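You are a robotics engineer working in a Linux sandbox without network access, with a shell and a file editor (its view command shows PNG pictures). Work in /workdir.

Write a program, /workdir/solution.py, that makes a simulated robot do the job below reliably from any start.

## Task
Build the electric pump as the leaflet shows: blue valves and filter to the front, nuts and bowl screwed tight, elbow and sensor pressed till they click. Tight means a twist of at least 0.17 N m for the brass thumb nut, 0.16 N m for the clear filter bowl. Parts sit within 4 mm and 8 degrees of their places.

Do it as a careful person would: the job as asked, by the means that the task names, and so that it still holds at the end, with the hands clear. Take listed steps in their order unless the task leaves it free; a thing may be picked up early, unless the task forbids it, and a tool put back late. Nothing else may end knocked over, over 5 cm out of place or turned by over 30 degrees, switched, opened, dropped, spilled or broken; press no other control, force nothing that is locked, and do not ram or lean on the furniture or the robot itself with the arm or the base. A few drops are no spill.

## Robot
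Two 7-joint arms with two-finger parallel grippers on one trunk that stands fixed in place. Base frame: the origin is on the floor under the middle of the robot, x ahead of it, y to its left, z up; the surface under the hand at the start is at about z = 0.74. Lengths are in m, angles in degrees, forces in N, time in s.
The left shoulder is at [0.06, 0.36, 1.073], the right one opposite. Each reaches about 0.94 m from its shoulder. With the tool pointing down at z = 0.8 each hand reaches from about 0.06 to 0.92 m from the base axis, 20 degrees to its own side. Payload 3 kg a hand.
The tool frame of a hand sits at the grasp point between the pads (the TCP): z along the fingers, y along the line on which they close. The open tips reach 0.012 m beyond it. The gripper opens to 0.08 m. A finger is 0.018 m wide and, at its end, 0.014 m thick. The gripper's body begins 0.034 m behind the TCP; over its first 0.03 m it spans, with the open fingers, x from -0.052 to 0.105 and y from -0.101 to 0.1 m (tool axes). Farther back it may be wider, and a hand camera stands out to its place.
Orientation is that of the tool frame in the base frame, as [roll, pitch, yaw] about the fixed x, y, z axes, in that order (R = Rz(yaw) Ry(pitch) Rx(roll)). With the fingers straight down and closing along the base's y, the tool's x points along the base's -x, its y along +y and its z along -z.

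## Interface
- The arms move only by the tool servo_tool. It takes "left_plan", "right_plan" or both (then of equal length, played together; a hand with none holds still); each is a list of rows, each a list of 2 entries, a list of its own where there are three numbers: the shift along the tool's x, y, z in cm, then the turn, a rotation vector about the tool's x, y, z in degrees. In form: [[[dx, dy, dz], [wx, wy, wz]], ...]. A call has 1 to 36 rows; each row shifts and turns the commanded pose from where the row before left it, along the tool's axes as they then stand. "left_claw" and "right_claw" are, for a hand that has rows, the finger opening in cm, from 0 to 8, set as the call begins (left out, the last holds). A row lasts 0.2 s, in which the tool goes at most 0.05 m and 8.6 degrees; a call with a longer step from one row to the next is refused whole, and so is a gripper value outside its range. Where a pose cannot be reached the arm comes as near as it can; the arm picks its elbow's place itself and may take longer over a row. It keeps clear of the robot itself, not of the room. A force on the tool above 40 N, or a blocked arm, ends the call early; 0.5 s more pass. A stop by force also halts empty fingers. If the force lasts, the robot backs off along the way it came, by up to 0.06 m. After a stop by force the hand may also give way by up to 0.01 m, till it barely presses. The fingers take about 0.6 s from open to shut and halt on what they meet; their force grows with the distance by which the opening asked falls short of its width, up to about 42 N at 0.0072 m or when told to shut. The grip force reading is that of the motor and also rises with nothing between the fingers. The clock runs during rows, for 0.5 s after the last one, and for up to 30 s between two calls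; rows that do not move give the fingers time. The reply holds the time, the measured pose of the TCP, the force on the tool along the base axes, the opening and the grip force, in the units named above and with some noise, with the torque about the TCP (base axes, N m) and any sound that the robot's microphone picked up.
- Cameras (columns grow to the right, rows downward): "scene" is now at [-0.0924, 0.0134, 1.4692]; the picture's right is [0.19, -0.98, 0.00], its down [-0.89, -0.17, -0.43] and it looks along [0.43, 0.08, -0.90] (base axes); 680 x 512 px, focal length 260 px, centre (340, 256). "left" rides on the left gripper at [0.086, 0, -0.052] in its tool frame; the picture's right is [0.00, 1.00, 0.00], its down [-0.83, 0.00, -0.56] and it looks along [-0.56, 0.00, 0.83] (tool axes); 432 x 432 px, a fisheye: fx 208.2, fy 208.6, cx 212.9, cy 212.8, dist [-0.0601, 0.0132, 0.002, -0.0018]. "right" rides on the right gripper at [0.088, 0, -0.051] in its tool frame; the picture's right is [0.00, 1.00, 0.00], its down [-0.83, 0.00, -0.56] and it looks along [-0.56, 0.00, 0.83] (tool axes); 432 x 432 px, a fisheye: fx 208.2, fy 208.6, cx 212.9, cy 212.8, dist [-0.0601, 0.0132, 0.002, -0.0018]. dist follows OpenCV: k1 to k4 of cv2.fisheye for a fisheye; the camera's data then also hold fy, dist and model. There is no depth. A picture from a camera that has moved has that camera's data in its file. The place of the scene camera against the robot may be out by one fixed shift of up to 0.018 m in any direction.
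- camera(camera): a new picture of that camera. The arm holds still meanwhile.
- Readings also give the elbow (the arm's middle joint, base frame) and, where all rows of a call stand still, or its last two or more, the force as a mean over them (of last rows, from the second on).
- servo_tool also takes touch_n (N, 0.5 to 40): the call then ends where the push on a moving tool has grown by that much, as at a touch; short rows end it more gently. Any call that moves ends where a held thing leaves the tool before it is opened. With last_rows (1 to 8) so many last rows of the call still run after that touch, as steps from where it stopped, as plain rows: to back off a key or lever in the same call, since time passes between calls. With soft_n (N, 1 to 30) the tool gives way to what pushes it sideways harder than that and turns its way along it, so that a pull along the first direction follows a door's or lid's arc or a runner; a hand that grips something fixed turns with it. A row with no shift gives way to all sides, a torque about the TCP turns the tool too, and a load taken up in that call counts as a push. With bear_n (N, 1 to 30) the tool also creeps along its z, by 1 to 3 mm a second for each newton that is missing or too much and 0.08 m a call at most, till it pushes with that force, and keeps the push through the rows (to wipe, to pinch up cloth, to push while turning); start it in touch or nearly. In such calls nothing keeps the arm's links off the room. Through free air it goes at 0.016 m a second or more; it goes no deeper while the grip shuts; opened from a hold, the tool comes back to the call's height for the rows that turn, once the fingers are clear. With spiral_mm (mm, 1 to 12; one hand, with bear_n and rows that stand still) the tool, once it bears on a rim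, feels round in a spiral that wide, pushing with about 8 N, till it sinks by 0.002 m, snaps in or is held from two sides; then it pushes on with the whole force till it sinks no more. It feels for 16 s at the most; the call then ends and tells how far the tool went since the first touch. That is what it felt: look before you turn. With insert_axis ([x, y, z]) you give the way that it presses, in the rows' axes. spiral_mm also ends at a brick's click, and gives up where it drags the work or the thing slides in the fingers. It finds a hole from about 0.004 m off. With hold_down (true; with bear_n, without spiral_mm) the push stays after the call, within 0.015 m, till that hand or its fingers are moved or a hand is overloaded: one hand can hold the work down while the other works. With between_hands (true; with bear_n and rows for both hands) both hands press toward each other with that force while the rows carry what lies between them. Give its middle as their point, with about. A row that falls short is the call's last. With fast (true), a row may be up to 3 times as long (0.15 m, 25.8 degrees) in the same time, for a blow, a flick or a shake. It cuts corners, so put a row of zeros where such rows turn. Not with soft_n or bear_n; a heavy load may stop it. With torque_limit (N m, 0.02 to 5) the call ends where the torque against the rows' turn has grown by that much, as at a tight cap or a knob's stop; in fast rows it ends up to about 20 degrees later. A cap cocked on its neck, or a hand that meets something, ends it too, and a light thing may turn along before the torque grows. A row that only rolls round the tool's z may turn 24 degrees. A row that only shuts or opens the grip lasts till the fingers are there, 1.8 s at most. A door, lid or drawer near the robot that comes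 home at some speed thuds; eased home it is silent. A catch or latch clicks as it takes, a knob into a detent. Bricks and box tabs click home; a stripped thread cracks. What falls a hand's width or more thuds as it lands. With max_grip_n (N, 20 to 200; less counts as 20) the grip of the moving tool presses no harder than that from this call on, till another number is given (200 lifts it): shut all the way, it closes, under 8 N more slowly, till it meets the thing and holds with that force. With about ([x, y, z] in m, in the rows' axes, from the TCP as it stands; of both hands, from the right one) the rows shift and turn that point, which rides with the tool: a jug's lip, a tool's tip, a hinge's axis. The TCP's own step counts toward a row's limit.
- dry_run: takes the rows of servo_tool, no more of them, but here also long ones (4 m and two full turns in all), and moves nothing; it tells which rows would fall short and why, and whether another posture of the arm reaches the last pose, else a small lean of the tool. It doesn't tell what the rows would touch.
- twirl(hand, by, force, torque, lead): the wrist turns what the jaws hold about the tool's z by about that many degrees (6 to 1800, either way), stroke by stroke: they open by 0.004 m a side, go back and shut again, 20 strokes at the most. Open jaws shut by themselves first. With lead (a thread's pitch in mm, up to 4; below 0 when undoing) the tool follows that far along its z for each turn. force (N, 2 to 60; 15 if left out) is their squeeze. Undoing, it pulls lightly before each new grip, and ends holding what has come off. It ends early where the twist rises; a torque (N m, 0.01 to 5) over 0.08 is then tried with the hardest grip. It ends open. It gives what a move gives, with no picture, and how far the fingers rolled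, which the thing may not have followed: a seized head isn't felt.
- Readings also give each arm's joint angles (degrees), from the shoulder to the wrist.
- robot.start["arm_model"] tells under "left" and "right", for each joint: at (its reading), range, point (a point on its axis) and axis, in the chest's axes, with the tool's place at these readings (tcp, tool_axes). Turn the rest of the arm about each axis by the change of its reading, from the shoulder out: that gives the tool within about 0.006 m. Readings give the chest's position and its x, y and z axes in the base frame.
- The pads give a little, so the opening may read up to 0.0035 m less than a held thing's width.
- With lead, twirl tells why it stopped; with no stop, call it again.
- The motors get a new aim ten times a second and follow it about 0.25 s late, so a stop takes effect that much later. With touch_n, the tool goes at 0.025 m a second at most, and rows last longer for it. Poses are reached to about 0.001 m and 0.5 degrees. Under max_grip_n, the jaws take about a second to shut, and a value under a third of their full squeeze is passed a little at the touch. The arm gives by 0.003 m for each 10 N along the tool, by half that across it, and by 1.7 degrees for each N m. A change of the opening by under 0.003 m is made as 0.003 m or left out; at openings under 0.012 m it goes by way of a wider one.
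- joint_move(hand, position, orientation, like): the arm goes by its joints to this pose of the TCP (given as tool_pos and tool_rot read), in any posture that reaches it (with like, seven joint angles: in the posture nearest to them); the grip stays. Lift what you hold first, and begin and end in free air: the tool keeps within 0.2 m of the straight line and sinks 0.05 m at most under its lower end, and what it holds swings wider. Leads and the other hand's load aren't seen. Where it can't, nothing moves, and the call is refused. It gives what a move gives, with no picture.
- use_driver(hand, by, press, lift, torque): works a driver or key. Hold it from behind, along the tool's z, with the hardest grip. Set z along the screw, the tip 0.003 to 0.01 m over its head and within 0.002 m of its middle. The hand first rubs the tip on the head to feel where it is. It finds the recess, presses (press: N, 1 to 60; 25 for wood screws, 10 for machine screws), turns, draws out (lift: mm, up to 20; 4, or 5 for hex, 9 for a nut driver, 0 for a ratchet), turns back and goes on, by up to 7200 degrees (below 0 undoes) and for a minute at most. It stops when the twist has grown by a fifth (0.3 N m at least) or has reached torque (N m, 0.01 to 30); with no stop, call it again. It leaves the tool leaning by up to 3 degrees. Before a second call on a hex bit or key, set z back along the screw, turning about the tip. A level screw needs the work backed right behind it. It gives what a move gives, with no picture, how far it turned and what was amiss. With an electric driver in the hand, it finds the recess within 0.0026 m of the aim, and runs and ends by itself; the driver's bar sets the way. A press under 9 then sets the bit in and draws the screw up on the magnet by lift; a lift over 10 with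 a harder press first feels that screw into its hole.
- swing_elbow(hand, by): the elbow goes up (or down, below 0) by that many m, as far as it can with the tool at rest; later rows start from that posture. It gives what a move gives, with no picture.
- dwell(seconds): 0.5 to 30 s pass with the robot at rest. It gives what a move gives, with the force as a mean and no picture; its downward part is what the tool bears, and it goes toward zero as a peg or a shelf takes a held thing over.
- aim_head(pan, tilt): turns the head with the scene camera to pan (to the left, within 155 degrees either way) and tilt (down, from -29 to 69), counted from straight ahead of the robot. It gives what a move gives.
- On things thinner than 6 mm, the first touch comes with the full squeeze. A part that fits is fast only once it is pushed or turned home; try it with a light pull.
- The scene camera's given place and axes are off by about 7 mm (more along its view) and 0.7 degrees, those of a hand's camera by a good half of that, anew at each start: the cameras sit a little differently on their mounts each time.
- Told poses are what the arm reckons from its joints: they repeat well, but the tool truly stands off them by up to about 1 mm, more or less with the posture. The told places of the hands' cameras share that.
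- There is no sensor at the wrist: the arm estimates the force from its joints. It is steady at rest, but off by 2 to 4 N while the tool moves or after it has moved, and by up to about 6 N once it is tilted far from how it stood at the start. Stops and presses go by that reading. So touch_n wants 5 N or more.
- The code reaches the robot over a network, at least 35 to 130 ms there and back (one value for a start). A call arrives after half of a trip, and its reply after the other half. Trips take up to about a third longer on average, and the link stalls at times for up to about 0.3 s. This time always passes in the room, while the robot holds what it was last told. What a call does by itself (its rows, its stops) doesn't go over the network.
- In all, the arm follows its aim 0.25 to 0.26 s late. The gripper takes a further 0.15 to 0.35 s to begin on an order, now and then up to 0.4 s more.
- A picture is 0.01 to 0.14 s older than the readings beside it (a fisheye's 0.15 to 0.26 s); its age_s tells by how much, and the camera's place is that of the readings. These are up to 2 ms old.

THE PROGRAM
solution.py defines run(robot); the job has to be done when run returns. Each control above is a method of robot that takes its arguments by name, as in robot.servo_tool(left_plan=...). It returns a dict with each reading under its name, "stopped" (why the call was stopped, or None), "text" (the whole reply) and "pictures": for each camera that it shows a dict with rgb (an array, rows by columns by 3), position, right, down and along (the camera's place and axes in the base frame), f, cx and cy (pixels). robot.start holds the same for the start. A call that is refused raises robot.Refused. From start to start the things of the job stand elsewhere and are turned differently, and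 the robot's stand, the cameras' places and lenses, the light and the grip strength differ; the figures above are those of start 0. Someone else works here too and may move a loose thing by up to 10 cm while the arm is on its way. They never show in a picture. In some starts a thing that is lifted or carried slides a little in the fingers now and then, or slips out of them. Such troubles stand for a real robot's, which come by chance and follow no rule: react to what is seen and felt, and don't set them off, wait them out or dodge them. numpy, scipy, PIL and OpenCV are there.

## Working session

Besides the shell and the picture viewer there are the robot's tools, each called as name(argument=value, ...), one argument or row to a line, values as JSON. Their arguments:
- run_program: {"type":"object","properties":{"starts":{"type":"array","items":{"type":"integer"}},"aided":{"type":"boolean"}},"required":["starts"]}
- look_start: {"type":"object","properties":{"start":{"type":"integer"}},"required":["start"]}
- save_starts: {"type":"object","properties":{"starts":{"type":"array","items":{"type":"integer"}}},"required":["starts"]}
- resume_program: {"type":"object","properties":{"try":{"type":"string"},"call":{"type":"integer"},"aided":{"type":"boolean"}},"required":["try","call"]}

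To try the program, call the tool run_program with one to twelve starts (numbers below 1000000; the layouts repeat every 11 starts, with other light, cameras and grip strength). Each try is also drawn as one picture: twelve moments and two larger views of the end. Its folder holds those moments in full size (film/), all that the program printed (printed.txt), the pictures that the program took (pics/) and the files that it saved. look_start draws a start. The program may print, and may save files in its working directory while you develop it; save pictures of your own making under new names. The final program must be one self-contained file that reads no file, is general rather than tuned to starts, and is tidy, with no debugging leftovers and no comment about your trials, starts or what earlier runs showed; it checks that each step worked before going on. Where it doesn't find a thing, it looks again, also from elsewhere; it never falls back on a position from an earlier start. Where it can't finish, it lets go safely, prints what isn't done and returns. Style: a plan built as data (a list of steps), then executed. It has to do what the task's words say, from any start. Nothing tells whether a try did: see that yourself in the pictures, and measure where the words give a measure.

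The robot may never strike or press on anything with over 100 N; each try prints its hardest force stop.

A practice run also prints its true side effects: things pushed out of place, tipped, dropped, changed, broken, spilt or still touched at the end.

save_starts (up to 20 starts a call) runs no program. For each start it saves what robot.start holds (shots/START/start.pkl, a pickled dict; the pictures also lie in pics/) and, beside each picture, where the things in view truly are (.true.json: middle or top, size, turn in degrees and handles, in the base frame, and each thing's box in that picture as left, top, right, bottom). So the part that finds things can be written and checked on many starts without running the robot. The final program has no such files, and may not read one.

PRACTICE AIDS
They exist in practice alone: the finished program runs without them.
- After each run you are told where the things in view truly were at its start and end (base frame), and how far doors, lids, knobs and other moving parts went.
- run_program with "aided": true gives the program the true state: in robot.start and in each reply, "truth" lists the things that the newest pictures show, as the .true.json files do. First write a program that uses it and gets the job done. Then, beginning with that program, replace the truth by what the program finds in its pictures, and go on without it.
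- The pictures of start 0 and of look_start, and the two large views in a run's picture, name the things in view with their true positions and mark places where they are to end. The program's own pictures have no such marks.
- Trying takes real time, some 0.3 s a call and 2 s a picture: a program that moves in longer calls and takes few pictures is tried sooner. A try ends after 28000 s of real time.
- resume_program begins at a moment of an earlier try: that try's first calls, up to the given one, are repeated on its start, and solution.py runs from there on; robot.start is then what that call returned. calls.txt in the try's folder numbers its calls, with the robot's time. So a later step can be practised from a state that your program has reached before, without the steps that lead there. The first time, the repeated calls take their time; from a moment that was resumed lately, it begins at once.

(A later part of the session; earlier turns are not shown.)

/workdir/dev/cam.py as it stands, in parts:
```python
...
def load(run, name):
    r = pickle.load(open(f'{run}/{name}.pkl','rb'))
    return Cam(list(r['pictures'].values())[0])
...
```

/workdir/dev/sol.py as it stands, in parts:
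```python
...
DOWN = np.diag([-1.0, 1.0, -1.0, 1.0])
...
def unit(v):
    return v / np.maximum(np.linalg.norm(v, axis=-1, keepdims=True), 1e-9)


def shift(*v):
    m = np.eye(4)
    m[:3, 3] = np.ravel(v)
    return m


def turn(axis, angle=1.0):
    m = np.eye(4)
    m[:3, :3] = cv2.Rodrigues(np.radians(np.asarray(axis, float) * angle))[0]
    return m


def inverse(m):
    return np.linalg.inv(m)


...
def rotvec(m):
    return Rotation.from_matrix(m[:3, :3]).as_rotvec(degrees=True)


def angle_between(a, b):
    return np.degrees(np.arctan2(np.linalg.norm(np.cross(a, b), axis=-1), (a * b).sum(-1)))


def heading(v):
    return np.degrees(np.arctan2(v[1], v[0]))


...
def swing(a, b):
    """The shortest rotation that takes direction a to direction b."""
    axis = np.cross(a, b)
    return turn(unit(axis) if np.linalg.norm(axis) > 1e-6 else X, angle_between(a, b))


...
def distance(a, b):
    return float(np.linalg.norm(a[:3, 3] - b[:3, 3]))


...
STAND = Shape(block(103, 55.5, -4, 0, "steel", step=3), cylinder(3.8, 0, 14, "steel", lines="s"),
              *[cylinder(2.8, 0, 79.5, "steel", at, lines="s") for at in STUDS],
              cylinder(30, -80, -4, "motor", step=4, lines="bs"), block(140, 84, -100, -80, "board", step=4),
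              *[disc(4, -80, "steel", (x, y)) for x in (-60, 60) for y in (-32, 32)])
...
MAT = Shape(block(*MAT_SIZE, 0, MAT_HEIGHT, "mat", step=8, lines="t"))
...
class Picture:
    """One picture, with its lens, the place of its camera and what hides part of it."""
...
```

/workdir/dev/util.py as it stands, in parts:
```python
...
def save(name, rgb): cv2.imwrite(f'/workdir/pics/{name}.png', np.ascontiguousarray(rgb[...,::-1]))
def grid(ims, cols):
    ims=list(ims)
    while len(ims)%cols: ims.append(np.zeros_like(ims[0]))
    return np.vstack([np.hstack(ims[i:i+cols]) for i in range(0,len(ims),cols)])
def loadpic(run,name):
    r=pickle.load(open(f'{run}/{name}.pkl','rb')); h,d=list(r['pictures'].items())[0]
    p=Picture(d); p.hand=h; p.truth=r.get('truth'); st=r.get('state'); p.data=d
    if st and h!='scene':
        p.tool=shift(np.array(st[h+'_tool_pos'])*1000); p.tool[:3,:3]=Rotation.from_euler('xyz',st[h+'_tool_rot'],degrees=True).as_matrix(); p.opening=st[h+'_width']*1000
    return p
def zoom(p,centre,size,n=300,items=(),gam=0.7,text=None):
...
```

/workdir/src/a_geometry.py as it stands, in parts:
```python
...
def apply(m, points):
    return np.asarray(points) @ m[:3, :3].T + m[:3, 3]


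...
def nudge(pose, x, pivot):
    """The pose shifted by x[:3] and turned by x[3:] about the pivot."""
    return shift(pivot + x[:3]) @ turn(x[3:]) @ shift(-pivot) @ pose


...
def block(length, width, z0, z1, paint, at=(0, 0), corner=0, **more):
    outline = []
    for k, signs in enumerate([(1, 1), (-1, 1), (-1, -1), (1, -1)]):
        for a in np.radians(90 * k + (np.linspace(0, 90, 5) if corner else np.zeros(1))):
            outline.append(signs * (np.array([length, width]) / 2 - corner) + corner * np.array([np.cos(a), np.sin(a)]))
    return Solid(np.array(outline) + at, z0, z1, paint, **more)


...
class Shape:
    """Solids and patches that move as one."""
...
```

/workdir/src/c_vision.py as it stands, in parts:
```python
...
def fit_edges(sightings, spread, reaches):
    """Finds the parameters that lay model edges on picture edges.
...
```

```bash
cd /workdir; cat > build.py <<'EOF'
import glob,sys
fs=sorted(glob.glob('/workdir/src/*.py'))
s=''.join(open(f).read() for f in fs)
open('/workdir/dev/sol.py','w').write(s)
extra=[a for a in sys.argv[1:] if a.endswith('.py')]
if '--lib' not in sys.argv: open('/workdir/solution.py','w').write(s+''.join('\n\n'+open(f).read() for f in extra))
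EOF
cat > src/d_arm.py <<'EOF'


# ---------------------------------------------------------------- arms

UPPER_ARM, FOREARM, FOREARM_CRANK, WRIST_OFFSET, HAND_LENGTH = 326.6, 392.8, 12.1, 88, 207
ROW_SHIFT, ROW_TURN, ROWS_PER_CALL = 45, 8, 36
STILL = [[0, 0, 0], [0, 0, 0]]


def row_between(a, b):
    step = inverse(a) @ b
    return [(step[:3, 3] / 10).tolist(), rotvec(step).tolist()]


class Arm:
    """One arm: its readings, its reach and its moves."""

    def __init__(self, robot, name):
        self.robot, self.name = robot, name
        model = robot.start["arm_model"][name]
        self.shoulder = (np.array(model["point"][0]) + robot.start["chest position"]) * 1000
        self.twist_range = model["range"][6]
        self.read(robot.start)

    def read(self, reply):
        self.reply = reply
        self.tool = shift(np.array(reply[self.name + "_tool_pos"]) * 1000)
        self.tool[:3, :3] = Rotation.from_euler("xyz", reply[self.name + "_tool_rot"], degrees=True).as_matrix()
        self.opening = reply[self.name + "_width"] * 1000
        self.force = np.array(reply[self.name + "_wrist_force"])
        self.joints = reply[self.name + "_joint angles"]
        return reply

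    def posture(self, tools):
        """For tool poses: the slack left to the joints, the wrist, the elbow and the last joint's angle."""
        x, z = tools[..., :3, 0], tools[..., :3, 2]
        flange = tools[..., :3, 3] - HAND_LENGTH * z
        forearm = unit(flange - self.shoulder)
        for _ in range(6):
            outward = unit(forearm - z * (forearm * z).sum(-1, keepdims=True))
            wrist = flange - WRIST_OFFSET * outward
            span = np.linalg.norm(wrist - self.shoulder, axis=-1, keepdims=True)
            line = (wrist - self.shoulder) / span
            up = unit(Z - line * line[..., 2:])
            slope = np.arccos(np.clip((FOREARM ** 2 + span ** 2 - UPPER_ARM ** 2) / (2 * FOREARM * span), -1, 1))
            forearm = line * np.cos(slope + np.radians(FOREARM_CRANK)) - up * np.sin(slope + np.radians(FOREARM_CRANK))
        elbow = wrist - FOREARM * (line * np.cos(slope) - up * np.sin(slope))
        low, high = self.twist_range
        middle = (low + high) / 2
        twist = np.degrees(np.arctan2((np.cross(outward, x) * z).sum(-1), -(outward * x).sum(-1)))
        twist = (twist - middle + 180) % 360 - 180 + middle
        bend = angle_between(forearm, z)
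        roll = angle_between(np.cross(forearm, z), np.cross(line, -up))
        slack = np.min([UPPER_ARM + FOREARM - 4 - span[..., 0], span[..., 0] - 260, bend - 15, 165 - bend,
                        120 - roll, twist - low - 6, high - 6 - twist], axis=0)
        return slack, wrist, elbow, twist

    def between(self, a, b, step=ROW_SHIFT):
        """The poses on the way from a to b, turning the way that the last joint allows."""
        leans = [swing(-Z, p[:3, 2]) for p in (a, b)]
        spins = [heading(-(inverse(lean) @ p)[:3, 0]) for lean, p in zip(leans, (a, b))]
        bearings = [heading(p[:3, 3] - self.shoulder) for p in (a, b)]
        wanted = np.diff(self.posture(np.array([a, b]))[3] + bearings)[0]
        spin = (spins[1] - spins[0] - wanted + 180) % 360 - 180 + wanted
        first, last = rotvec(leans[0]), rotvec(leans[1])
        n = int(max(distance(a, b) / step, (abs(spin) + np.linalg.norm(last - first)) / ROW_TURN)) + 1
        return [shift(a[:3, 3] + t * (b[:3, 3] - a[:3, 3])) @ turn(first + t * (last - first))
                @ turn(Z, spins[0] + t * spin) @ DOWN for t in np.arange(1, n + 1) / n]

    def servo(self, rows, opening=None, **options):
        options[self.name + "_plan"] = rows
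        if opening is not None:
            options[self.name + "_claw"] = float(np.clip(opening, 0, 80)) / 10
        return self.read(self.robot.servo_tool(**options))

    def follow(self, poses, **options):
        """Moves through the poses; tells why it stopped, or None."""
        for i in range(0, len(poses), ROWS_PER_CALL):
            way = [self.tool] + list(poses[i:i + ROWS_PER_CALL])
            stopped = self.servo([row_between(a, b) for a, b in zip(way, way[1:])], **options)["stopped"]
            if stopped:
                return stopped
        return None

    def move(self, goal, step=ROW_SHIFT, **options):
        return self.follow(self.between(self.tool, goal, step), **options)
EOF
cat > dev/exp_common.py <<'EOF'
import pickle, time
np.set_printoptions(precision=2, suppress=True, linewidth=200)
def shot(arm, name):
    r = arm.robot.camera(camera=arm.name); r['state'] = {k: v for k, v in arm.reply.items() if k not in ('pictures', 'truth')}
    pickle.dump(r, open(name + '.pkl', 'wb'))
    p = Picture(r['pictures'][arm.name]); p.tool = arm.tool; p.opening = arm.opening; p.truth = r.get('truth')
    return p
def at(x, y, z, yaw=0): return shift(x, y, z) @ turn(Z, yaw) @ DOWN
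def say(arm, tag, goal=None):
    s, w, e, tw = arm.posture(arm.tool)
    print(tag, 't', arm.reply['t'], arm.tool[:3, 3], '' if goal is None else 'err %s %s' % (arm.tool[:3, 3] - goal[:3, 3], rotvec(arm.tool @ inverse(goal))), 'w %.1f g %.1f' % (arm.opening, arm.reply[arm.name + '_gripper_force']), 'F', arm.force, arm.reply['stopped'] or '')
EOF
cat > dev/exp1.py <<'EOF'
def run(robot):
    L, R = Arm(robot, 'left'), Arm(robot, 'right')
    print(L.posture(L.tool), L.joints, L.reply['left_elbow'])
    R.move(at(350, -550, 1100))
    g = at(430, 160, 1000, 20); L.move(g); say(L, 'move', g); print(L.posture(L.tool), L.joints, L.reply['left_elbow'])
    for k in range(3): L.servo([STILL]); say(L, 'still', g)
    for k in range(2): L.read(robot.dwell(seconds=1)); say(L, 'dwell', g)
    for k in range(3): L.move(g); say(L, 'again', g)
    g = at(433, 160, 1000, 20); L.move(g); say(L, 'move3', g)
    for k in range(2): L.move(g); say(L, 'again', g)
    for k in range(3): L.servo([[[0.03, 0, 0], [0, 0, 0]]]); say(L, 'x-.3', g)
    # touch table, plate
    g = at(400, 80, 1000, 0); L.move(g, opening=0); say(L, 'shut', g)
    L.move(at(400, 80, 900, 0)); 
    L.move(at(350, 110, 900, 0)); L.move(at(350, 110, 765, 0)); say(L, 'pre')
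    L.move(at(350, 110, 735, 0), step=2, touch_n=5); say(L, 'table'); print(L.reply['text'])
    L.read(robot.dwell(seconds=1)); say(L, 'dwell')
    L.servo([STILL] * 5, bear_n=10); say(L, 'bear10')
    L.move(at(350, 110, 1000, 0)); say(L, 'up')
    L.move(at(494, 160, 1000, 0)); L.move(at(494, 160, 950, 0)); 
    L.move(at(494, 202, 950, 0)); L.move(at(494, 202, 915, 0), step=2, touch_n=5); say(L, 'stud')
    L.read(robot.dwell(seconds=1)); say(L, 'dwell')
    L.move(at(494, 202, 1050, 0))
    # reach tests
    for a, g in ((L, at(850, 360, 950)), (L, at(860, 360, 900)), (L, shift(900, 360, 1000) @ turn(Y, -20) @ DOWN)):
        print(a.posture(g)[0], robot.dry_run(left_plan=[row_between(a.tool, g)])['text'][:200])
    R.move(at(500, -360, 1000)); 
    for g in (shift(600, -300, 1000) @ turn(Y, -45) @ DOWN, shift(600, -300, 1000) @ turn(X, 45) @ DOWN, shift(600, -300, 1000) @ turn(Y, 45) @ turn(Z, 150) @ DOWN,
              shift(600, -300, 1000) @ turn(X, -80) @ turn(Z, -60) @ DOWN, at(600, -200, 1000, 180)):
        R.move(g); say(R, 'lean', g); print('   ', R.posture(R.tool), R.joints, R.reply['right_elbow'])
EOF
python3 build.py dev/exp_common.py dev/exp1.py
```

```text
(no output)
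```

run_program(
  starts=[7],
  aided=true,
)

```text
start 7: the program ran to its end; ended at 69 s after 40 calls; force stops 0; side effects: none; picture: runs/008_start7/film.png
truly, at the start (base frame, m): brass drive hub middle [0.5, 0.29, 0.748], turned 127.0 degrees; steel bearing middle [0.368, 0.223, 0.745], turned -115.0 degrees; grey drive housing middle [0.347, 0.33, 0.75], turned -104.0 degrees; black diaphragm middle [0.601, -0.022, 0.758], turned -83.0 degrees; orange piston middle [0.592, 0.168, 0.747], turned 127.0 degrees; orange piston middle [0.453, -0.025, 0.755], turned 152.0 degrees; cream valve plate middle [0.465, 0.394, 0.749], turned -107.0 degrees; blue inlet valve middle [0.368, -0.009, 0.758], turned -83.0 degrees; blue inlet valve middle [0.381, -0.118, 0.758], turned -83.0 degrees; red outlet valve middle [0.374, -0.063, 0.758], turned -83.0 degrees; red outlet valve middle [0.385, -0.155, 0.757], turned 114.0 degrees; black pump head middle [0.419, 0.575, 0.756], turned -6.0 degrees; gauze filter middle [0.587, -0.119, 0.766], turned -83.0 degrees; brass thumb nut middle [0.452, -0.125, 0.755], turned 137.0 degrees; brass thumb nut middle [0.508, -0.129, 0.755], turned -83.0 degrees; clear filter bowl middle [0.62, -0.181, 0.766], turned -83.0 degrees
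truly, at the end (base frame, m): brass drive hub middle [0.5, 0.29, 0.748], turned 127.0 degrees; steel bearing middle [0.368, 0.223, 0.745], turned -115.0 degrees; grey drive housing middle [0.347, 0.33, 0.75], turned -104.0 degrees; black diaphragm middle [0.601, -0.022, 0.758], turned -83.0 degrees; orange piston middle [0.592, 0.168, 0.747], turned 127.0 degrees; orange piston middle [0.453, -0.025, 0.755], turned 152.0 degrees; cream valve plate middle [0.465, 0.394, 0.749], turned -107.0 degrees; blue inlet valve middle [0.368, -0.009, 0.758], turned -83.0 degrees; blue inlet valve middle [0.381, -0.118, 0.758], turned -83.0 degrees; red outlet valve middle [0.374, -0.063, 0.758], turned -83.0 degrees; red outlet valve middle [0.385, -0.155, 0.757], turned 114.0 degrees; black pump head middle [0.419, 0.575, 0.756], turned -6.0 degrees; gauze filter middle [0.587, -0.119, 0.766], turned -83.0 degrees; brass thumb nut middle [0.452, -0.125, 0.755], turned 137.0 degrees; brass thumb nut middle [0.508, -0.129, 0.755], turned -83.0 degrees; clear filter bowl middle [0.62, -0.181, 0.766], turned -83.0 degrees
ilt: [18.4, 53.8]
stopped in row 9 (left hand): the force on the tool changed by as much as was asked; the commanded pose now lies on the row's line, as far along as the tool got
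dwell t 27.1 [349.9 110.2 752.3]  w 0.0 g 27.1 F [-1.4 -0.1  2.5] 
bear10 t 28.6 [349.8 110.2 752.2]  w 0.0 g 27.4 F [-2.8  2.1 11.4] 
up t 30.4 [349.8 110.3 997. ]  w 0.0 g 26.9 F [-1.1 -0.1  0.5] 
stud t 36.5 [494.  201.8 933.3]  w 0.0 g 27.3 F [-1.9 -1.4  1.7] stopped in row 11 (left hand): the force on the tool changed by as much as was asked; the commanded pose now lies on the row's line, as far along as the tool got
dwell t 38.1 [494.1 201.8 933.3]  w 0.0 g 27.3 F [-1.8 -1.4  1.4] 
8.40406964091801 every row is in reach
2.5934023874358445 every row is in reach
22.844179777290037 every row is in reach
lean t 45.2 [ 600.5 -300.8 1000.6] err [ 0.5 -0.8  0.6] [ 0.  -0.3  0.1] w 80.0 g 0.1 F [ 0.3 -0.1  1. ] 
    (np.float64(-6.58784252128261), array([ 515.26, -301.28, 1208.75]), array([ 165.55, -346.23, 1381.88]), np.float64(-179.78290722314551)) [-78.6, -33.4, 93.4, 138.0, 110.0, 14.1, -76.5] [0.1049, -0.169, 1.334]
lean t 55.6 [ 600.1 -299.2 1000.6] err [0.1 0.8 0.6] [  2.33  56.44 -85.53] w 80.0 g 0.0 F [ 0.6 -0.5 -0.2] 
    (np.float64(27.88221468918867), array([ 481.52, -357.8 , 1182.53]), array([ 146.74, -359.39, 1387.97]), np.float64(-70.36566641839846)) [-83.8, 98.6, 99.7, 129.9, -77.8, 70.8, -208.8] [0.1751, -0.664, 1.0402]
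lean t 60.3 [ 587.2 -299.7 1001.2] err [-12.8   0.3   1.2] [ 27.72 -20.54  22.17] w 80.0 g 0.0 F [ 1.9  0.5 -0.3] stopped in row 17 (right hand): the arm was blocked; the commanded pose is now the measured one
    (np.float64(25.794946066078808), array([ 600.37, -336.56, 1222.7 ]), array([ 229.8 , -352.5 , 1351.99]), np.float64(-177.2050539339212)) [-61.8, 59.9, 86.5, 102.3, -37.1, 96.3, -145.2] [0.2631, -0.564, 1.227]
lean t 64.9 [ 595.1 -302.3 1000.4] err [-4.9 -2.3  0.4] [ 23.92 -27.08 -19.51] w 80.0 g 0.1 F [0.2 0.9 0.3] 
    (np.float64(68.93454907692819), array([ 556.24, -166.06, 1175.1 ]), array([ 226.87, -294.65, 1346.19]), np.float64(-134.0654509230718)) [-40.6, 63.2, 87.4, 105.0, -85.0, 131.2, -208.5] [0.329, -0.4819, 1.2119]
lean t 69.1 [ 599.3 -200.3 1000.7] err [-0.7 -0.3  0.7] [-0.1  0.1  0.3] w 80.0 g 0.0 F [ 0.6 -0.8  0.2] 
    (np.float64(6.755123305842915), array([ 515.3 , -225.  , 1207.89]), array([ 175.25, -325.68, 1376.78]), np.float64(-196.24487669415709)) [-55.4, 80.1, 101.9, 114.3, -76.0, 96.7, -119.6] [0.301, -0.568, 1.1439]
```

```bash
cd /workdir; head -c 5000 runs/008_start7/printed.txt; python3 -c "
import pickle
d=pickle.load(open('shots/4/start.pkl','rb'))
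print(d['arm_model']['right'])"
```

```text
(np.float64(45.91621499936774), array([ 397.25,  244.63, 1284.4 ]), array([  41.87,  366.41, 1399.14]), np.float64(19.015935103685877)) [10.6, -18.2, 7.8, 137.1, 2.8, 61.0, 16.7] [0.037, 0.353, 1.3992]
move t 4.8 [429.7 159.9 999.5] err [-0.3 -0.1 -0.5] [-0.09 -0.03  0.  ] w 80.0 g 0.0 F [0.4 1.4 1.6] 
(np.float64(33.368189665832396), array([ 352.14,  202.05, 1206.38]), array([  51.37,  364.87, 1399.55]), np.float64(48.369071890702344)) [12.0, -17.1, 16.5, 147.9, 6.5, 48.6, 43.5] [0.038, 0.3411, 1.398]
still t 5.6 [429.9 159.8 999.9] err [-0.1 -0.2 -0.1] [-0.13  0.06 -0.1 ] w 80.0 g 0.0 F [0.6 1.7 1.3] 
still t 6.4 [429.9 159.8 999.9] err [-0.1 -0.2 -0.1] [-0.13  0.06 -0.1 ] w 80.0 g 0.1 F [0.6 1.7 1.3] 
still t 7.2 [429.9 159.8 999.9] err [-0.1 -0.2 -0.1] [-0.13  0.06 -0.1 ] w 80.0 g 0.2 F [0.7 1.7 1.4] 
dwell t 8.8 [429.9 159.8 999.9] err [-0.1 -0.2 -0.1] [-0.13  0.06 -0.1 ] w 80.0 g 0.0 F [0.5 1.7 1.4] 
dwell t 10.3 [429.9 159.8 999.9] err [-0.1 -0.2 -0.1] [-0.13  0.06 -0.1 ] w 80.0 g 0.1 F [0.5 1.8 1.4] 
again t 11.2 [429.9 159.8 999.9] err [-0.1 -0.2 -0.1] [-0.13  0.06 -0.1 ] w 80.0 g 0.2 F [0.5 1.8 1.3] 
again t 11.9 [429.9 159.8 999.9] err [-0.1 -0.2 -0.1] [-0.13  0.06 -0.1 ] w 80.0 g 0.1 F [0.5 1.7 1.3] 
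again t 12.8 [430.3 160.7 999.7] err [ 0.3  0.7 -0.3] [ 0.29 -0.21  0.3 ] w 80.0 g 0.1 F [-0.8  1.3  1. ] 
move3 t 13.6 [ 433.2  160.2 1000.3] err [0.2 0.2 0.3] [ 0.35 -0.08  0.3 ] w 80.0 g 0.0 F [-1.8  1.5  0.7] 
again t 14.4 [ 433.3  160.3 1000.5] err [0.3 0.3 0.5] [-0.35  0.09 -0.3 ] w 80.0 g 0.1 F [-2.1  0.8  0.4] 
again t 15.2 [431.8 159.6 999.3] err [-1.2 -0.4 -0.7] [ 0.21  0.29 -0.2 ] w 80.0 g 0.0 F [-1.   0.8  0.3] 
x-.3 t 16.0 [432.  159.6 999.4] err [-1.  -0.4 -0.6] [ 0.21  0.29 -0.2 ] w 80.0 g 0.1 F [-0.9  0.9  0.7] 
x-.3 t 16.8 [432.  159.6 999.5] err [-1.  -0.4 -0.5] [ 0.21  0.29 -0.2 ] w 80.0 g 0.1 F [-0.9  0.8  0.7] 
x-.3 t 17.6 [431.1 159.6 999.2] err [-1.9 -0.4 -0.8] [ 0.12  0.26 -0.2 ] w 80.0 g 0.0 F [-0.7  0.6  0.9] 
shut t 19.3 [ 400.3   79.5 1000.7] err [ 0.3 -0.5  0.7] [ 0.  -0.2  0.4] w 0.0 g 26.8 F [-0.3  0.3  1.1] 
pre t 23.0 [350.  109.9 765.1]  w 0.0 g 27.6 F [-1.  -0.4  2.3] 
table t 25.4 [349.8 110.2 752.3]  w 0.0 g 26.8 F [-1.7 -0.1  3. ] stopped in row 9 (left hand): the force on the tool changed by as much as was asked; the commanded pose now lies on the row's line, as far along as the tool got
t: 25.4
left_tool_pos: [0.3498, 0.1102, 0.7523]
left_tool_rot: [179.9, -0.4, 180.0]
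left_wrist_force: [-1.7, -0.1, 3.0]
left_wrist_torque: [-0.02, -0.18, 0.01]
left_width: 0.0
left_gripper_force: 26.8
left_joint angles: [28.8, 21.6, 6.1, 154.5, -24.9, 4.9, 59.3]
left_elbow: [0.2239, 0.2599, 1.3371]
right_tool_pos: [0.3504, -0.5494, 1.0995]
right_tool_rot: [-180.0, 0.0, -179.9]
right_wrist_force: [0.7, 1.1, 1.2]
right_wrist_torque: [-0.03, -0.1, 0.12]
right_width: 0.08
right_gripper_force: 0.0
right_joint angles: [-11.6, -39.9, -18.7, 149.4, -12.7, 69.5, -21.8]
right_elbow: [-0.085, -0.3569, 1.3651]
left joints allow a turn about the tool's z of: [300.0, -130.0]
chest position: [0.0, 0.0002, 1.0731]
chest axes: [[1.0, 0.0, 0.0], [0.0, 1.0, 0.0], [0.0, 0.0, 1.0]]
head pan, tilt: [18.4, 53.8]
stopped in row 9 (left hand): the force on the tool changed by as much as was asked; the commanded pose now lies on the row's line, as far along as the tool got
dwell t 27.1 [349.9 110.2 752.3]  w 0.0 g 27.1 F [-1.4 -0.1  2.5] 
bear10 t 28.6 [349.8 110.2 752.2]  w 0.0 g 27.4 F [-2.8  2.1 11.4] 
up t 30.4 [349.8 110.3 997. ]  w 0.0 g 26.9 F [-1.1 -0.1  0.5] 
stud t 36.5 [494.  201.8 933.3]  w 0.0 g 27.3 F [-1.9 -1.4  1.7] stopped in row 11 (left hand): the force on the tool changed by as much as was asked; the commanded pose now lies on the row's line, as far along as the tool got
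dwell t 38.1 [494.1 201.8 933.3]  w 0.0 g 27.3 F [-1.8 -1.4  1.4] 
8.40406964091801 every row is in reach
2.5934023874358445 every row is in reach
22.844179777290037 every row is in reach
lean t 45.2 [ 600.5 -300.8 1000.6] err [ 0.5 -0.8  0.6] [ 0.  -0.3  0.1] w 80.0 g 0.1 F [ 0.3 -0.1  1. ] 
    (np.float64(-6.58784252128261), array([ 515.26, -301.28, 1208.75]), array([ 165.55, -346.23, 1381.88]), np.float64(-179.78290722314551)) [-78.6, -33.4, 93.4, 138.0, 110.0, 14.1, -76.5] [0.1049, -0.169, 1.334]
lean t 55.6 [ 600.1 -299.2 1000.6] err [0.1 0.8 0.6] [  2.33  56.44 -85.53] w 80.0 g 0.0 F [ 0.6 -0.5 -0.2] 
    (np.float64(27.88221468918867), array([ 481.52, -357.8 , 1182.53]), array([ 146.74, -359.39, 1387.97]), np.float64(-70.36566641839846)) [-83.8, 98.6, 99.7, 129.9, -77.8, 70.8, -208.8] [0.1751, -0.664, 1.0402]
lean t 60.3 [ 587.2 -299.7 1001.2] err [-12.8   0.3   1.2] [ 27.72 -20.54  22.17] w 80.0 g 0.0 F [ 1.9  0.5 -0.3] stopped in row 17 (right hand): the arm was blocked; the commanded pose is now the measured one
    (np.float64(25.794946066078808), array([ 600.37, -336.56, 1222.7 ]), array([ 229.8 , -352.5 , 1351.99]), np.float64(-177.2050539339212)) [-61.8, 59.9, 86.5, 102.3, -37.1, 96.3, -145.2] [0.2631,{'at': [-0.67, -7.7, -1.33, 118.9, -0.18, 68.81, -1.9], 'range': [[-164.0, 164.0], [-99.0, 99.0], [-164.0, 164.0], [6.0, 174.0], [-164.0, 164.0], [-33.0, 179.0], [-209.0, 119.0]], 'point': [[0.06, -0.36, 0.0], [0.06, -0.36, 0.0], [0.0176, -0.3595, 0.3131], [0.0994, -0.3624, 0.3242], [0.487, -0.3756, 0.2623], [0.487, -0.3756, 0.2623], [0.5749, -0.3785, 0.1552]], 'axis': [[0.0, 0.0, 1.0], [0.0116, 0.9999, 0.0], [-0.134, 0.0016, 0.991], [0.0345, 0.9994, 0.0031], [0.9318, -0.0311, -0.3616], [0.0334, 0.9994, 0.0001], [-0.0002, 0.0001, -1.0]], 'slides': [False, False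, False, False, False, False, False], 'tcp': [0.5749, -0.3785, 0.0552], 'tool_axes': [[-1.0, 0.0002, 0.0002], [0.0002, 1.0, 0.0001], [-0.0002, 0.0001, -1.0]]}
```

```bash
cd /workdir; python3 - <<'EOF'
import re
s=open('src/d_arm.py').read()
s=s.replace('''        self.twist_range = model["range"][6]
''','''        sense = -np.sign(np.dot(model["axis"][6], model["tool_axes"][2]))
        self.twist_range = sorted(sense * np.array(model["range"][6]))
''')
open('src/d_arm.py','w').write(s)
EOF
cat > dev/exp2.py <<'EOF'
PUMP = shift(494.1, 160, 841.5) @ turn(Z, -90)
def run(robot):
    L, R = Arm(robot, 'left'), Arm(robot, 'right')
    T = robot.start['truth']
    def get(name, k=0): 
        t = [t for t in T if name in t['name']][k]; return np.array(t['centre']) * 1000, t['yaw'], np.array(t['foot_top_z']) * 1000
    R.move(at(350, -550, 1100))
    def job(tag, src, height, overlap, width, yaw, dst, dyaw, press=0, opening=None):
        c, _, (foot, top) = src
        z = foot + height - overlap + 12.2
        L.move(at(*L.tool[:2, 3], 1010, heading(-L.tool[:3, 0])))
        L.move(at(c[0], c[1], 1010, yaw), opening=min(80, width + 14))
        L.move(at(c[0], c[1], z + 50, yaw)); shot(L, tag + '_pre')
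        L.move(at(c[0], c[1], z, yaw), step=8, touch_n=8); say(L, tag + ' down', at(c[0], c[1], z, yaw))
        L.servo([STILL], opening=0); say(L, tag + ' shut')
        L.move(at(c[0], c[1], z + 30, yaw), step=10); L.move(at(c[0], c[1], 1010, yaw)); say(L, tag + ' lifted'); shot(L, tag + '_held')
        p = apply(PUMP, dst); zz = p[2] + height - overlap + 12.2
        L.move(at(p[0], p[1], 1010, dyaw)); top = max(zz + 25, 925 + height - overlap + 12.2 if width > 50 else 0)
        L.move(at(p[0], p[1], max(top, 958), dyaw)); shot(L, tag + '_over'); say(L, tag + ' over', at(p[0], p[1], zz, dyaw))
        L.move(at(p[0], p[1], zz - 3, dyaw), step=4, touch_n=6); say(L, tag + ' placed', at(p[0], p[1], zz, dyaw)); shot(L, tag + '_in')
        L.servo([STILL], opening=min(80, width + 8)); say(L, tag + ' open')
        L.move(at(p[0], p[1], 1000, dyaw)); pic = shot(L, tag + '_after')
        name = src_name[tag[:3]]
        for t in pic.truth:
            if name in t['name']: print('   truth', t['name'], apply(inverse(PUMP), np.array(t['centre']) * 1000), t['yaw'], t['tilt'], np.array(t['foot_top_z']) * 1000 - 841.5)
    src_name = dict(hub='hub', bea='bearing', hou='housing', dia='diaph', pis='piston', pla='plate', val='valve', hea='head')
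    job('hub', get('hub'), 16.5, 8, 21, 0, (0, 0, 0), -52)
    job('bea', get('bearing'), 10.8, 7, 35, 0, (0, 0, 2.8), -52)
    s = get('housing'); job('hou', s, 19.7, 8, 56, s[1], (0, 0, 0), -90)
    s = get('diaph'); job('dia', s, 4.8, 7, 56, s[1], (0, 0, 19.7), -90)
    job('pis0', get('piston', 0), 14.6, 8, 24, 0, (-16, 0, 19.7), -90)
    job('pis1', get('piston', 1), 14.6, 8, 24, 0, (16, 0, 19.7), -90)
    s = get('plate'); job('pla', s, 17.8, 9, 56, s[1], (0, 0, 24.5), -90)
EOF
python3 build.py dev/exp_common.py dev/exp2.py
```

```text
(no output)
```

run_program(
  starts=[7],
  aided=true,
)

```text
start 7: the program crashed; ended at 56 s after 41 calls; force stops 3, the hardest at 56 N; side effects: none; picture: runs/009_start7/film.png
truly, at the start (base frame, m): brass drive hub middle [0.5, 0.29, 0.748], turned 127.0 degrees; steel bearing middle [0.368, 0.223, 0.745], turned -115.0 degrees; grey drive housing middle [0.347, 0.33, 0.75], turned -104.0 degrees; black diaphragm middle [0.601, -0.022, 0.758], turned -83.0 degrees; orange piston middle [0.592, 0.168, 0.747], turned 127.0 degrees; orange piston middle [0.453, -0.025, 0.755], turned 152.0 degrees; cream valve plate middle [0.465, 0.394, 0.749], turned -107.0 degrees; blue inlet valve middle [0.368, -0.009, 0.758], turned -83.0 degrees; blue inlet valve middle [0.381, -0.118, 0.758], turned -83.0 degrees; red outlet valve middle [0.374, -0.063, 0.758], turned -83.0 degrees; red outlet valve middle [0.385, -0.155, 0.757], turned 114.0 degrees; black pump head middle [0.419, 0.575, 0.756], turned -6.0 degrees; gauze filter middle [0.587, -0.119, 0.766], turned -83.0 degrees; brass thumb nut middle [0.452, -0.125, 0.755], turned 137.0 degrees; brass thumb nut middle [0.508, -0.129,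 0.755], turned -83.0 degrees; clear filter bowl middle [0.62, -0.181, 0.766], turned -83.0 degrees
truly, at the end (base frame, m): brass drive hub middle [0.5, 0.29, 0.748], turned 127.0 degrees; steel bearing middle [0.368, 0.223, 0.745], turned -115.0 degrees; grey drive housing middle [0.347, 0.33, 0.75], turned -104.0 degrees; black diaphragm middle [0.601, -0.022, 0.758], turned -83.0 degrees; orange piston middle [0.592, 0.168, 0.747], turned 127.0 degrees; orange piston middle [0.453, -0.025, 0.755], turned 152.0 degrees; cream valve plate middle [0.465, 0.394, 0.749], turned -107.0 degrees; blue inlet valve middle [0.368, -0.009, 0.758], turned -83.0 degrees; blue inlet valve middle [0.381, -0.118, 0.758], turned -83.0 degrees; red outlet valve middle [0.374, -0.063, 0.758], turned -83.0 degrees; red outlet valve middle [0.385, -0.155, 0.757], turned 114.0 degrees; gauze filter middle [0.587, -0.119, 0.766], turned -83.0 degrees; brass thumb nut middle [0.452, -0.125, 0.755], turned 137.0 degrees; brass thumb nut middle [0.508, -0.129, 0.755], turned -83.0 degrees; clear filter bowl middle [0.62, -0.181, 0.766], turned -83.0 degrees; white hose elbow middle [0.452, -0.211, 0.769], turned -83.0 degrees
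4 869.3]  w 29.1 g 0.1 F [-0.7 -0.6  0.2] 
   truth brass drive hub [-130.     5.9  -93.5] 127.0 0 [-101.5  -84.5]
bea down t 30.5 [366.3 225.5 794.4] err [-1.7  2.5 38.4] [  0.32  -0.15 -88.2 ] w 49.0 g 0.0 F [-1.8 -0.1  0.8] stopped in row 13 (left hand): the force on the tool changed by as much as was asked; the commanded pose now lies on the row's line, as far along as the tool got
bea shut t 32.1 [366.3 225.5 794.5]  w 0.0 g 24.2 F [-1.5  0.   1.1] 
bea lifted t 36.7 [ 368.7  222.8 1010.3]  w 0.0 g 23.9 F [ 0.  -0.2 -0.7] 
bea over t 40.0 [493.6 160.  958.1] err [-0.5  0.  97.8] [ 0.14 -0.02  0.2 ] w 0.0 g 24.1 F [ 0.2 -0.3  2.5] 
bea placed t 45.7 [493.9 160.5 869.3] err [-0.2  0.5  9. ] [-0.14  0.02 -0.1 ] w 0.0 g 24.8 F [-1.3 -1.   2.1] stopped in row 25 (left hand): the force on the tool changed by as much as was asked; the commanded pose now lies on the row's line, as far along as the tool got
bea open t 47.0 [493.8 160.5 869.2]  w 43.1 g 0.0 F [-1.3 -1.1  2.1] 
   truth steel bearing [ -63.  -126.1  -96.5] -115.0 0 [-101.5  -90.5]
Traceback (most recent call last):
  File "solution.py", line 620, in run
    s = get('housing'); job('hou', s, 19.7, 8, 56, s[1], (0, 0, 0), -90)
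                        ~~~^^^^^^^^^^^^^^^^^^^^^^^^^^^^^^^^^^^^^^^^^^^^^
  File "solution.py", line 605, in job
    L.move(at(c[0], c[1], z, yaw), step=8, touch_n=8); say(L, tag + ' down', at(c[0], c[1], z, yaw))
    ~~~~~~^^^^^^^^^^^^^^^^^^^^^^^^^^^^^^^^^^^^^^^^^^^
  File "solution.py", line 576, in move
    return self.follow(self.between(self.tool, goal, step), **options)
           ~~~~~~~~~~~^^^^^^^^^^^^^^^^^^^^^^^^^^^^^^^^^^^^^^^^^^^^^^^^
  File "solution.py", line 570, in follow
    stopped = self.servo([row_between(a, b) for a, b in zip(way, way[1:])], **options)["stopped"]
              ~~~~~~~~~~^^^^^^^^^^^^^^^^^^^^^^^^^^^^^^^^^^^^^^^^^^^^^^^^^^^^^^^^^^^^^^
  File "solution.py", line 564, in servo
    return self.read(self.robot.servo_tool(**options))
                     ~~~~~~~~~~~~~~~~~~~~~^^^^^^^^^^^
Refused: row 1 steps farther than a row can; nothing moved
```

```bash
cd /workdir; cut -c1-190 runs/009_start7/printed.txt | sed 's/stopped in row/ROW/'
```

```text
hub down t 7.8 [501.2 290.9 886.2] err [  1.2   0.9 125.5] [-0.2  0.3 -0.6] w 35.0 g 0.0 F [ 0.  -0.2  1.5] ROW 2 (left hand): the force on the tool changed by as much as was aske
hub shut t 9.0 [501.1 290.7 886.7]  w 0.0 g 27.4 F [-0.7 -0.5  1.8] 
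hub lifted t 11.5 [ 498.7  288.4 1010. ]  w 0.0 g 0.1 F [ 0.7 -1.2 -1.1] 
hub over t 14.6 [494.  159.5 958.2] err [-0.1 -0.5 96. ] [-0.26  0.17  0.1 ] w 0.0 g 0.1 F [-1.3 -0.7  1.4] 
hub placed t 20.0 [494.1 159.3 869.3] err [-0.  -0.7  7.1] [-0.26  0.17  0.1 ] w 0.0 g 0.1 F [-1.8 -0.1  3.2] ROW 24 (left hand): the force on the tool passed its limit at 40 N (t
hub open t 21.3 [494.  159.4 869.3]  w 29.1 g 0.1 F [-0.7 -0.6  0.2] 
   truth brass drive hub [-130.     5.9  -93.5] 127.0 0 [-101.5  -84.5]
bea down t 30.5 [366.3 225.5 794.4] err [-1.7  2.5 38.4] [  0.32  -0.15 -88.2 ] w 49.0 g 0.0 F [-1.8 -0.1  0.8] ROW 13 (left hand): the force on the tool changed by as much as was
bea shut t 32.1 [366.3 225.5 794.5]  w 0.0 g 24.2 F [-1.5  0.   1.1] 
bea lifted t 36.7 [ 368.7  222.8 1010.3]  w 0.0 g 23.9 F [ 0.  -0.2 -0.7] 
bea over t 40.0 [493.6 160.  958.1] err [-0.5  0.  97.8] [ 0.14 -0.02  0.2 ] w 0.0 g 24.1 F [ 0.2 -0.3  2.5] 
bea placed t 45.7 [493.9 160.5 869.3] err [-0.2  0.5  9. ] [-0.14  0.02 -0.1 ] w 0.0 g 24.8 F [-1.3 -1.   2.1] ROW 25 (left hand): the force on the tool changed by as much as was 
bea open t 47.0 [493.8 160.5 869.2]  w 43.1 g 0.0 F [-1.3 -1.1  2.1] 
   truth steel bearing [ -63.  -126.1  -96.5] -115.0 0 [-101.5  -90.5]
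Traceback (most recent call last):
  File "solution.py", line 620, in run
    s = get('housing'); job('hou', s, 19.7, 8, 56, s[1], (0, 0, 0), -90)
                        ~~~^^^^^^^^^^^^^^^^^^^^^^^^^^^^^^^^^^^^^^^^^^^^^
  File "solution.py", line 605, in job
    L.move(at(c[0], c[1], z, yaw), step=8, touch_n=8); say(L, tag + ' down', at(c[0], c[1], z, yaw))
    ~~~~~~^^^^^^^^^^^^^^^^^^^^^^^^^^^^^^^^^^^^^^^^^^^
  File "solution.py", line 576, in move
    return self.follow(self.between(self.tool, goal, step), **options)
           ~~~~~~~~~~~^^^^^^^^^^^^^^^^^^^^^^^^^^^^^^^^^^^^^^^^^^^^^^^^
  File "solution.py", line 570, in follow
    stopped = self.servo([row_between(a, b) for a, b in zip(way, way[1:])], **options)["stopped"]
              ~~~~~~~~~~^^^^^^^^^^^^^^^^^^^^^^^^^^^^^^^^^^^^^^^^^^^^^^^^^^^^^^^^^^^^^^
  File "solution.py", line 564, in servo
    return self.read(self.robot.servo_tool(**options))
                     ~~~~~~~~~~~~~~~~~~~~~^^^^^^^^^^^
Refused: row 1 steps farther than a row can; nothing moved
```

```bash
cd /workdir; cat runs/009_start7/printed.txt | head -9 | cut -c1-500; cat runs/009_start7/calls.txt | head -50 | tr '\n' ';'
```

```text
hub down t 7.8 [501.2 290.9 886.2] err [  1.2   0.9 125.5] [-0.2  0.3 -0.6] w 35.0 g 0.0 F [ 0.  -0.2  1.5] stopped in row 2 (left hand): the force on the tool changed by as much as was asked; the commanded pose now lies on the row's line, as far along as the tool got
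hub shut t 9.0 [501.1 290.7 886.7]  w 0.0 g 27.4 F [-0.7 -0.5  1.8] 
hub lifted t 11.5 [ 498.7  288.4 1010. ]  w 0.0 g 0.1 F [ 0.7 -1.2 -1.1] 
hub over t 14.6 [494.  159.5 958.2] err [-0.1 -0.5 96. ] [-0.26  0.17  0.1 ] w 0.0 g 0.1 F [-1.3 -0.7  1.4] 
hub placed t 20.0 [494.1 159.3 869.3] err [-0.  -0.7  7.1] [-0.26  0.17  0.1 ] w 0.0 g 0.1 F [-1.8 -0.1  3.2] stopped in row 24 (left hand): the force on the tool passed its limit at 40 N (the readings are from after the stop); the commanded pose is now the measured one
hub open t 21.3 [494.  159.4 869.3]  w 29.1 g 0.1 F [-0.7 -0.6  0.2] 
   truth brass drive hub [-130.     5.9  -93.5] 127.0 0 [-101.5  -84.5]
bea down t 30.5 [366.3 225.5 794.4] err [-1.7  2.5 38.4] [  0.32  -0.15 -88.2 ] w 49.0 g 0.0 F [-1.8 -0.1  0.8] stopped in row 13 (left hand): the force on the tool changed by as much as was asked; the commanded pose now lies on the row's line, as far along as the tool got
bea shut t 32.1 [366.3 225.5 794.5]  w 0.0 g 24.2 F [-1.5  0.   1.1] 
1 2.6 s servo_tool;2 3.6 s servo_tool;3 5.1 s servo_tool;4 6.6 s servo_tool;5 6.7 s camera;6 7.8 s servo_tool;7 9.0 s servo_tool;8 10.3 s servo_tool;9 11.5 s servo_tool;10 11.6 s camera;11 13.6 s servo_tool;12 14.6 s servo_tool;13 14.7 s camera;14 20.0 s servo_tool;15 20.1 s camera;16 21.3 s servo_tool;17 22.5 s servo_tool;18 22.6 s camera;19 23.4 s servo_tool;20 25.4 s servo_tool;21 27.1 s servo_tool;22 27.2 s camera;23 30.5 s servo_tool;24 32.1 s servo_tool;25 35.1 s servo_tool;26 36.7 s servo_tool;27 36.8 s camera;28 39.0 s servo_tool;29 40.0 s servo_tool;30 40.1 s camera;31 45.7 s servo_tool;32 45.8 s camera;33 47.0 s servo_tool;34 48.2 s servo_tool;35 48.3 s camera;36 49.1 s servo_tool;37 51.1 s servo_tool;38 53.5 s servo_tool;39 53.6 s camera;40 55.4 s servo_tool;
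```

View /workdir/runs/009_start7/film.png

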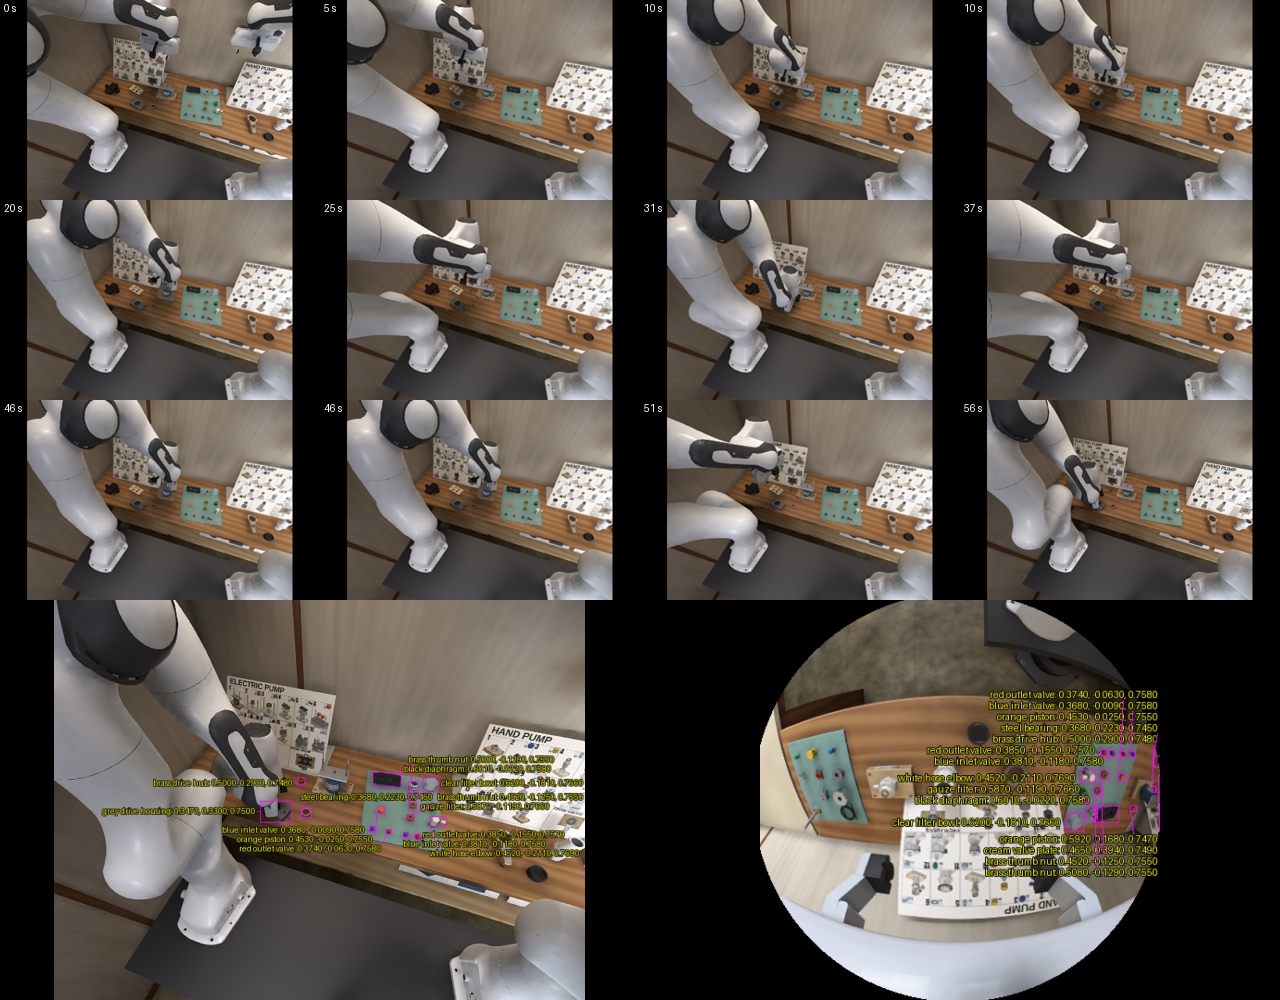

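```bash
cd /workdir; python3 build.py --lib; cd dev; cat > t_cal2.py <<'EOF'
from util import *
np.set_printoptions(precision=2,suppress=True,linewidth=200)
ims=[]; out={}
for s in (11,13,16,18):
    run=f'../runs/007_start{s}'; cal=pickle.load(open(f'cal{s}.pk','rb'))
    for h in 'LR':
        m,mount,P=cal[h]; ps=[loadpic(run,f'{h}{k}') for k in range(6)]
        z=841.5 if h=='L' else 740; dz=z-P[2,3]; P=shift(0,0,dz)@P; m=shift(0,0,-dz)@m
        shape=STAND if h=='L' else MAT; use=ps[2:] if h=='L' else ps[1:]
        for p in ps: p.screens=[(Shape(*[block(24,26,-40,13,None,(0,sg*(p.opening/2+11))) for sg in(1,-1)],block(66,200,-90,-33,None)),inverse(m))]
        def sight(x):
            mm=nudge(m,x[:6],m[:3,3]); PP=nudge(P,x[6:],P[:3,3])
            return [(p,shape,inverse(p.told@inverse(mount)@mm)@PP,()) for p in use]
        x,sh,db=fit_edges(sight,[3,3,3,.4,.4,.4,5,5,0,0,0,2],(3,2,1.5,1.5))
        m=nudge(m,x[:6],m[:3,3]); print(s,h,m[:3,3]-mount[:3,3],rotvec(m@inverse(mount)),x[:6],db[:6],sh)
        out[s,h]=m
        if h=='L' and s in (11,18):
            for k in (0,1,2):
                p=ps[k]; p.camera=m; p.screens=[]; w=p.opening
                pad=Shape(block(17,8,-5.6,11.4,'black',(0,w/2+5.5)),*[block(6,4,a,b,'black',(xx,w/2+2)) for xx in(-5.5,5.5) for a,b in((5.4,11.4),(-5.6,1.4))])
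                ims.append(zoom(p,(0,w/2+5,0),50,400,[(pad,np.eye(4))],gam=0.5))
pickle.dump(out,open('mounts.pk','wb'))
save('a0',grid(ims,3))
EOF
python3 t_cal2.py
```

```text
11 L [2.12 0.52 2.04] [-0.21 -0.22 -0.35] [ 0.31 -0.66  0.02 -0.12 -0.05  0.06] [0.3  0.3  0.39 0.07 0.07 0.17] 0.8097708225250244
11 R [ 0.91 -2.88 -3.47] [-0.27  0.44  0.27] [-0.05  1.02  0.01  0.1   0.    0.14] [0.6  0.76 0.37 0.11 0.1  0.25] 0.985401451587677
13 L [ 0.64 -2.79  0.38] [ 0.14  0.11 -0.76] [ 1.04 -0.34  0.03 -0.02 -0.17 -0.13] [0.31 0.31 0.39 0.06 0.07 0.17] 0.8075840473175049
13 R [ 0.57  1.49 -5.49] [-0.36 -0.51  0.17] [ 0.27  0.26  0.15 -0.   -0.06  0.11] [0.62 0.78 0.38 0.12 0.11 0.25] 0.9533224105834961
16 L [ 3.06  0.7  -5.31] [-0.15 -0.1  -0.08] [ 0.51  0.25  0.04  0.04 -0.1  -0.05] [0.31 0.32 0.4  0.07 0.07 0.17] 0.8001880645751953
16 R [ 1.1  -1.52 -1.97] [ 0.18  0.13 -0.43] [ 0.4   0.17  0.13 -0.02 -0.04  0.05] [0.63 0.81 0.4  0.12 0.11 0.25] 0.9112740159034729
18 L [ 6.6   5.86 -9.28] [ 0.07 -0.13  0.27] [ 0.3   0.66  0.23  0.04 -0.08  0.05] [0.34 0.34 0.42 0.07 0.08 0.17] 0.8096816539764404
18 R [-2.47 -0.93 -3.5 ] [ 0.25  0.08 -0.02] [ 1.07  0.2   0.47  0.03 -0.17  0.02] [0.6  0.77 0.37 0.11 0.11 0.25] 0.9538446664810181
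```

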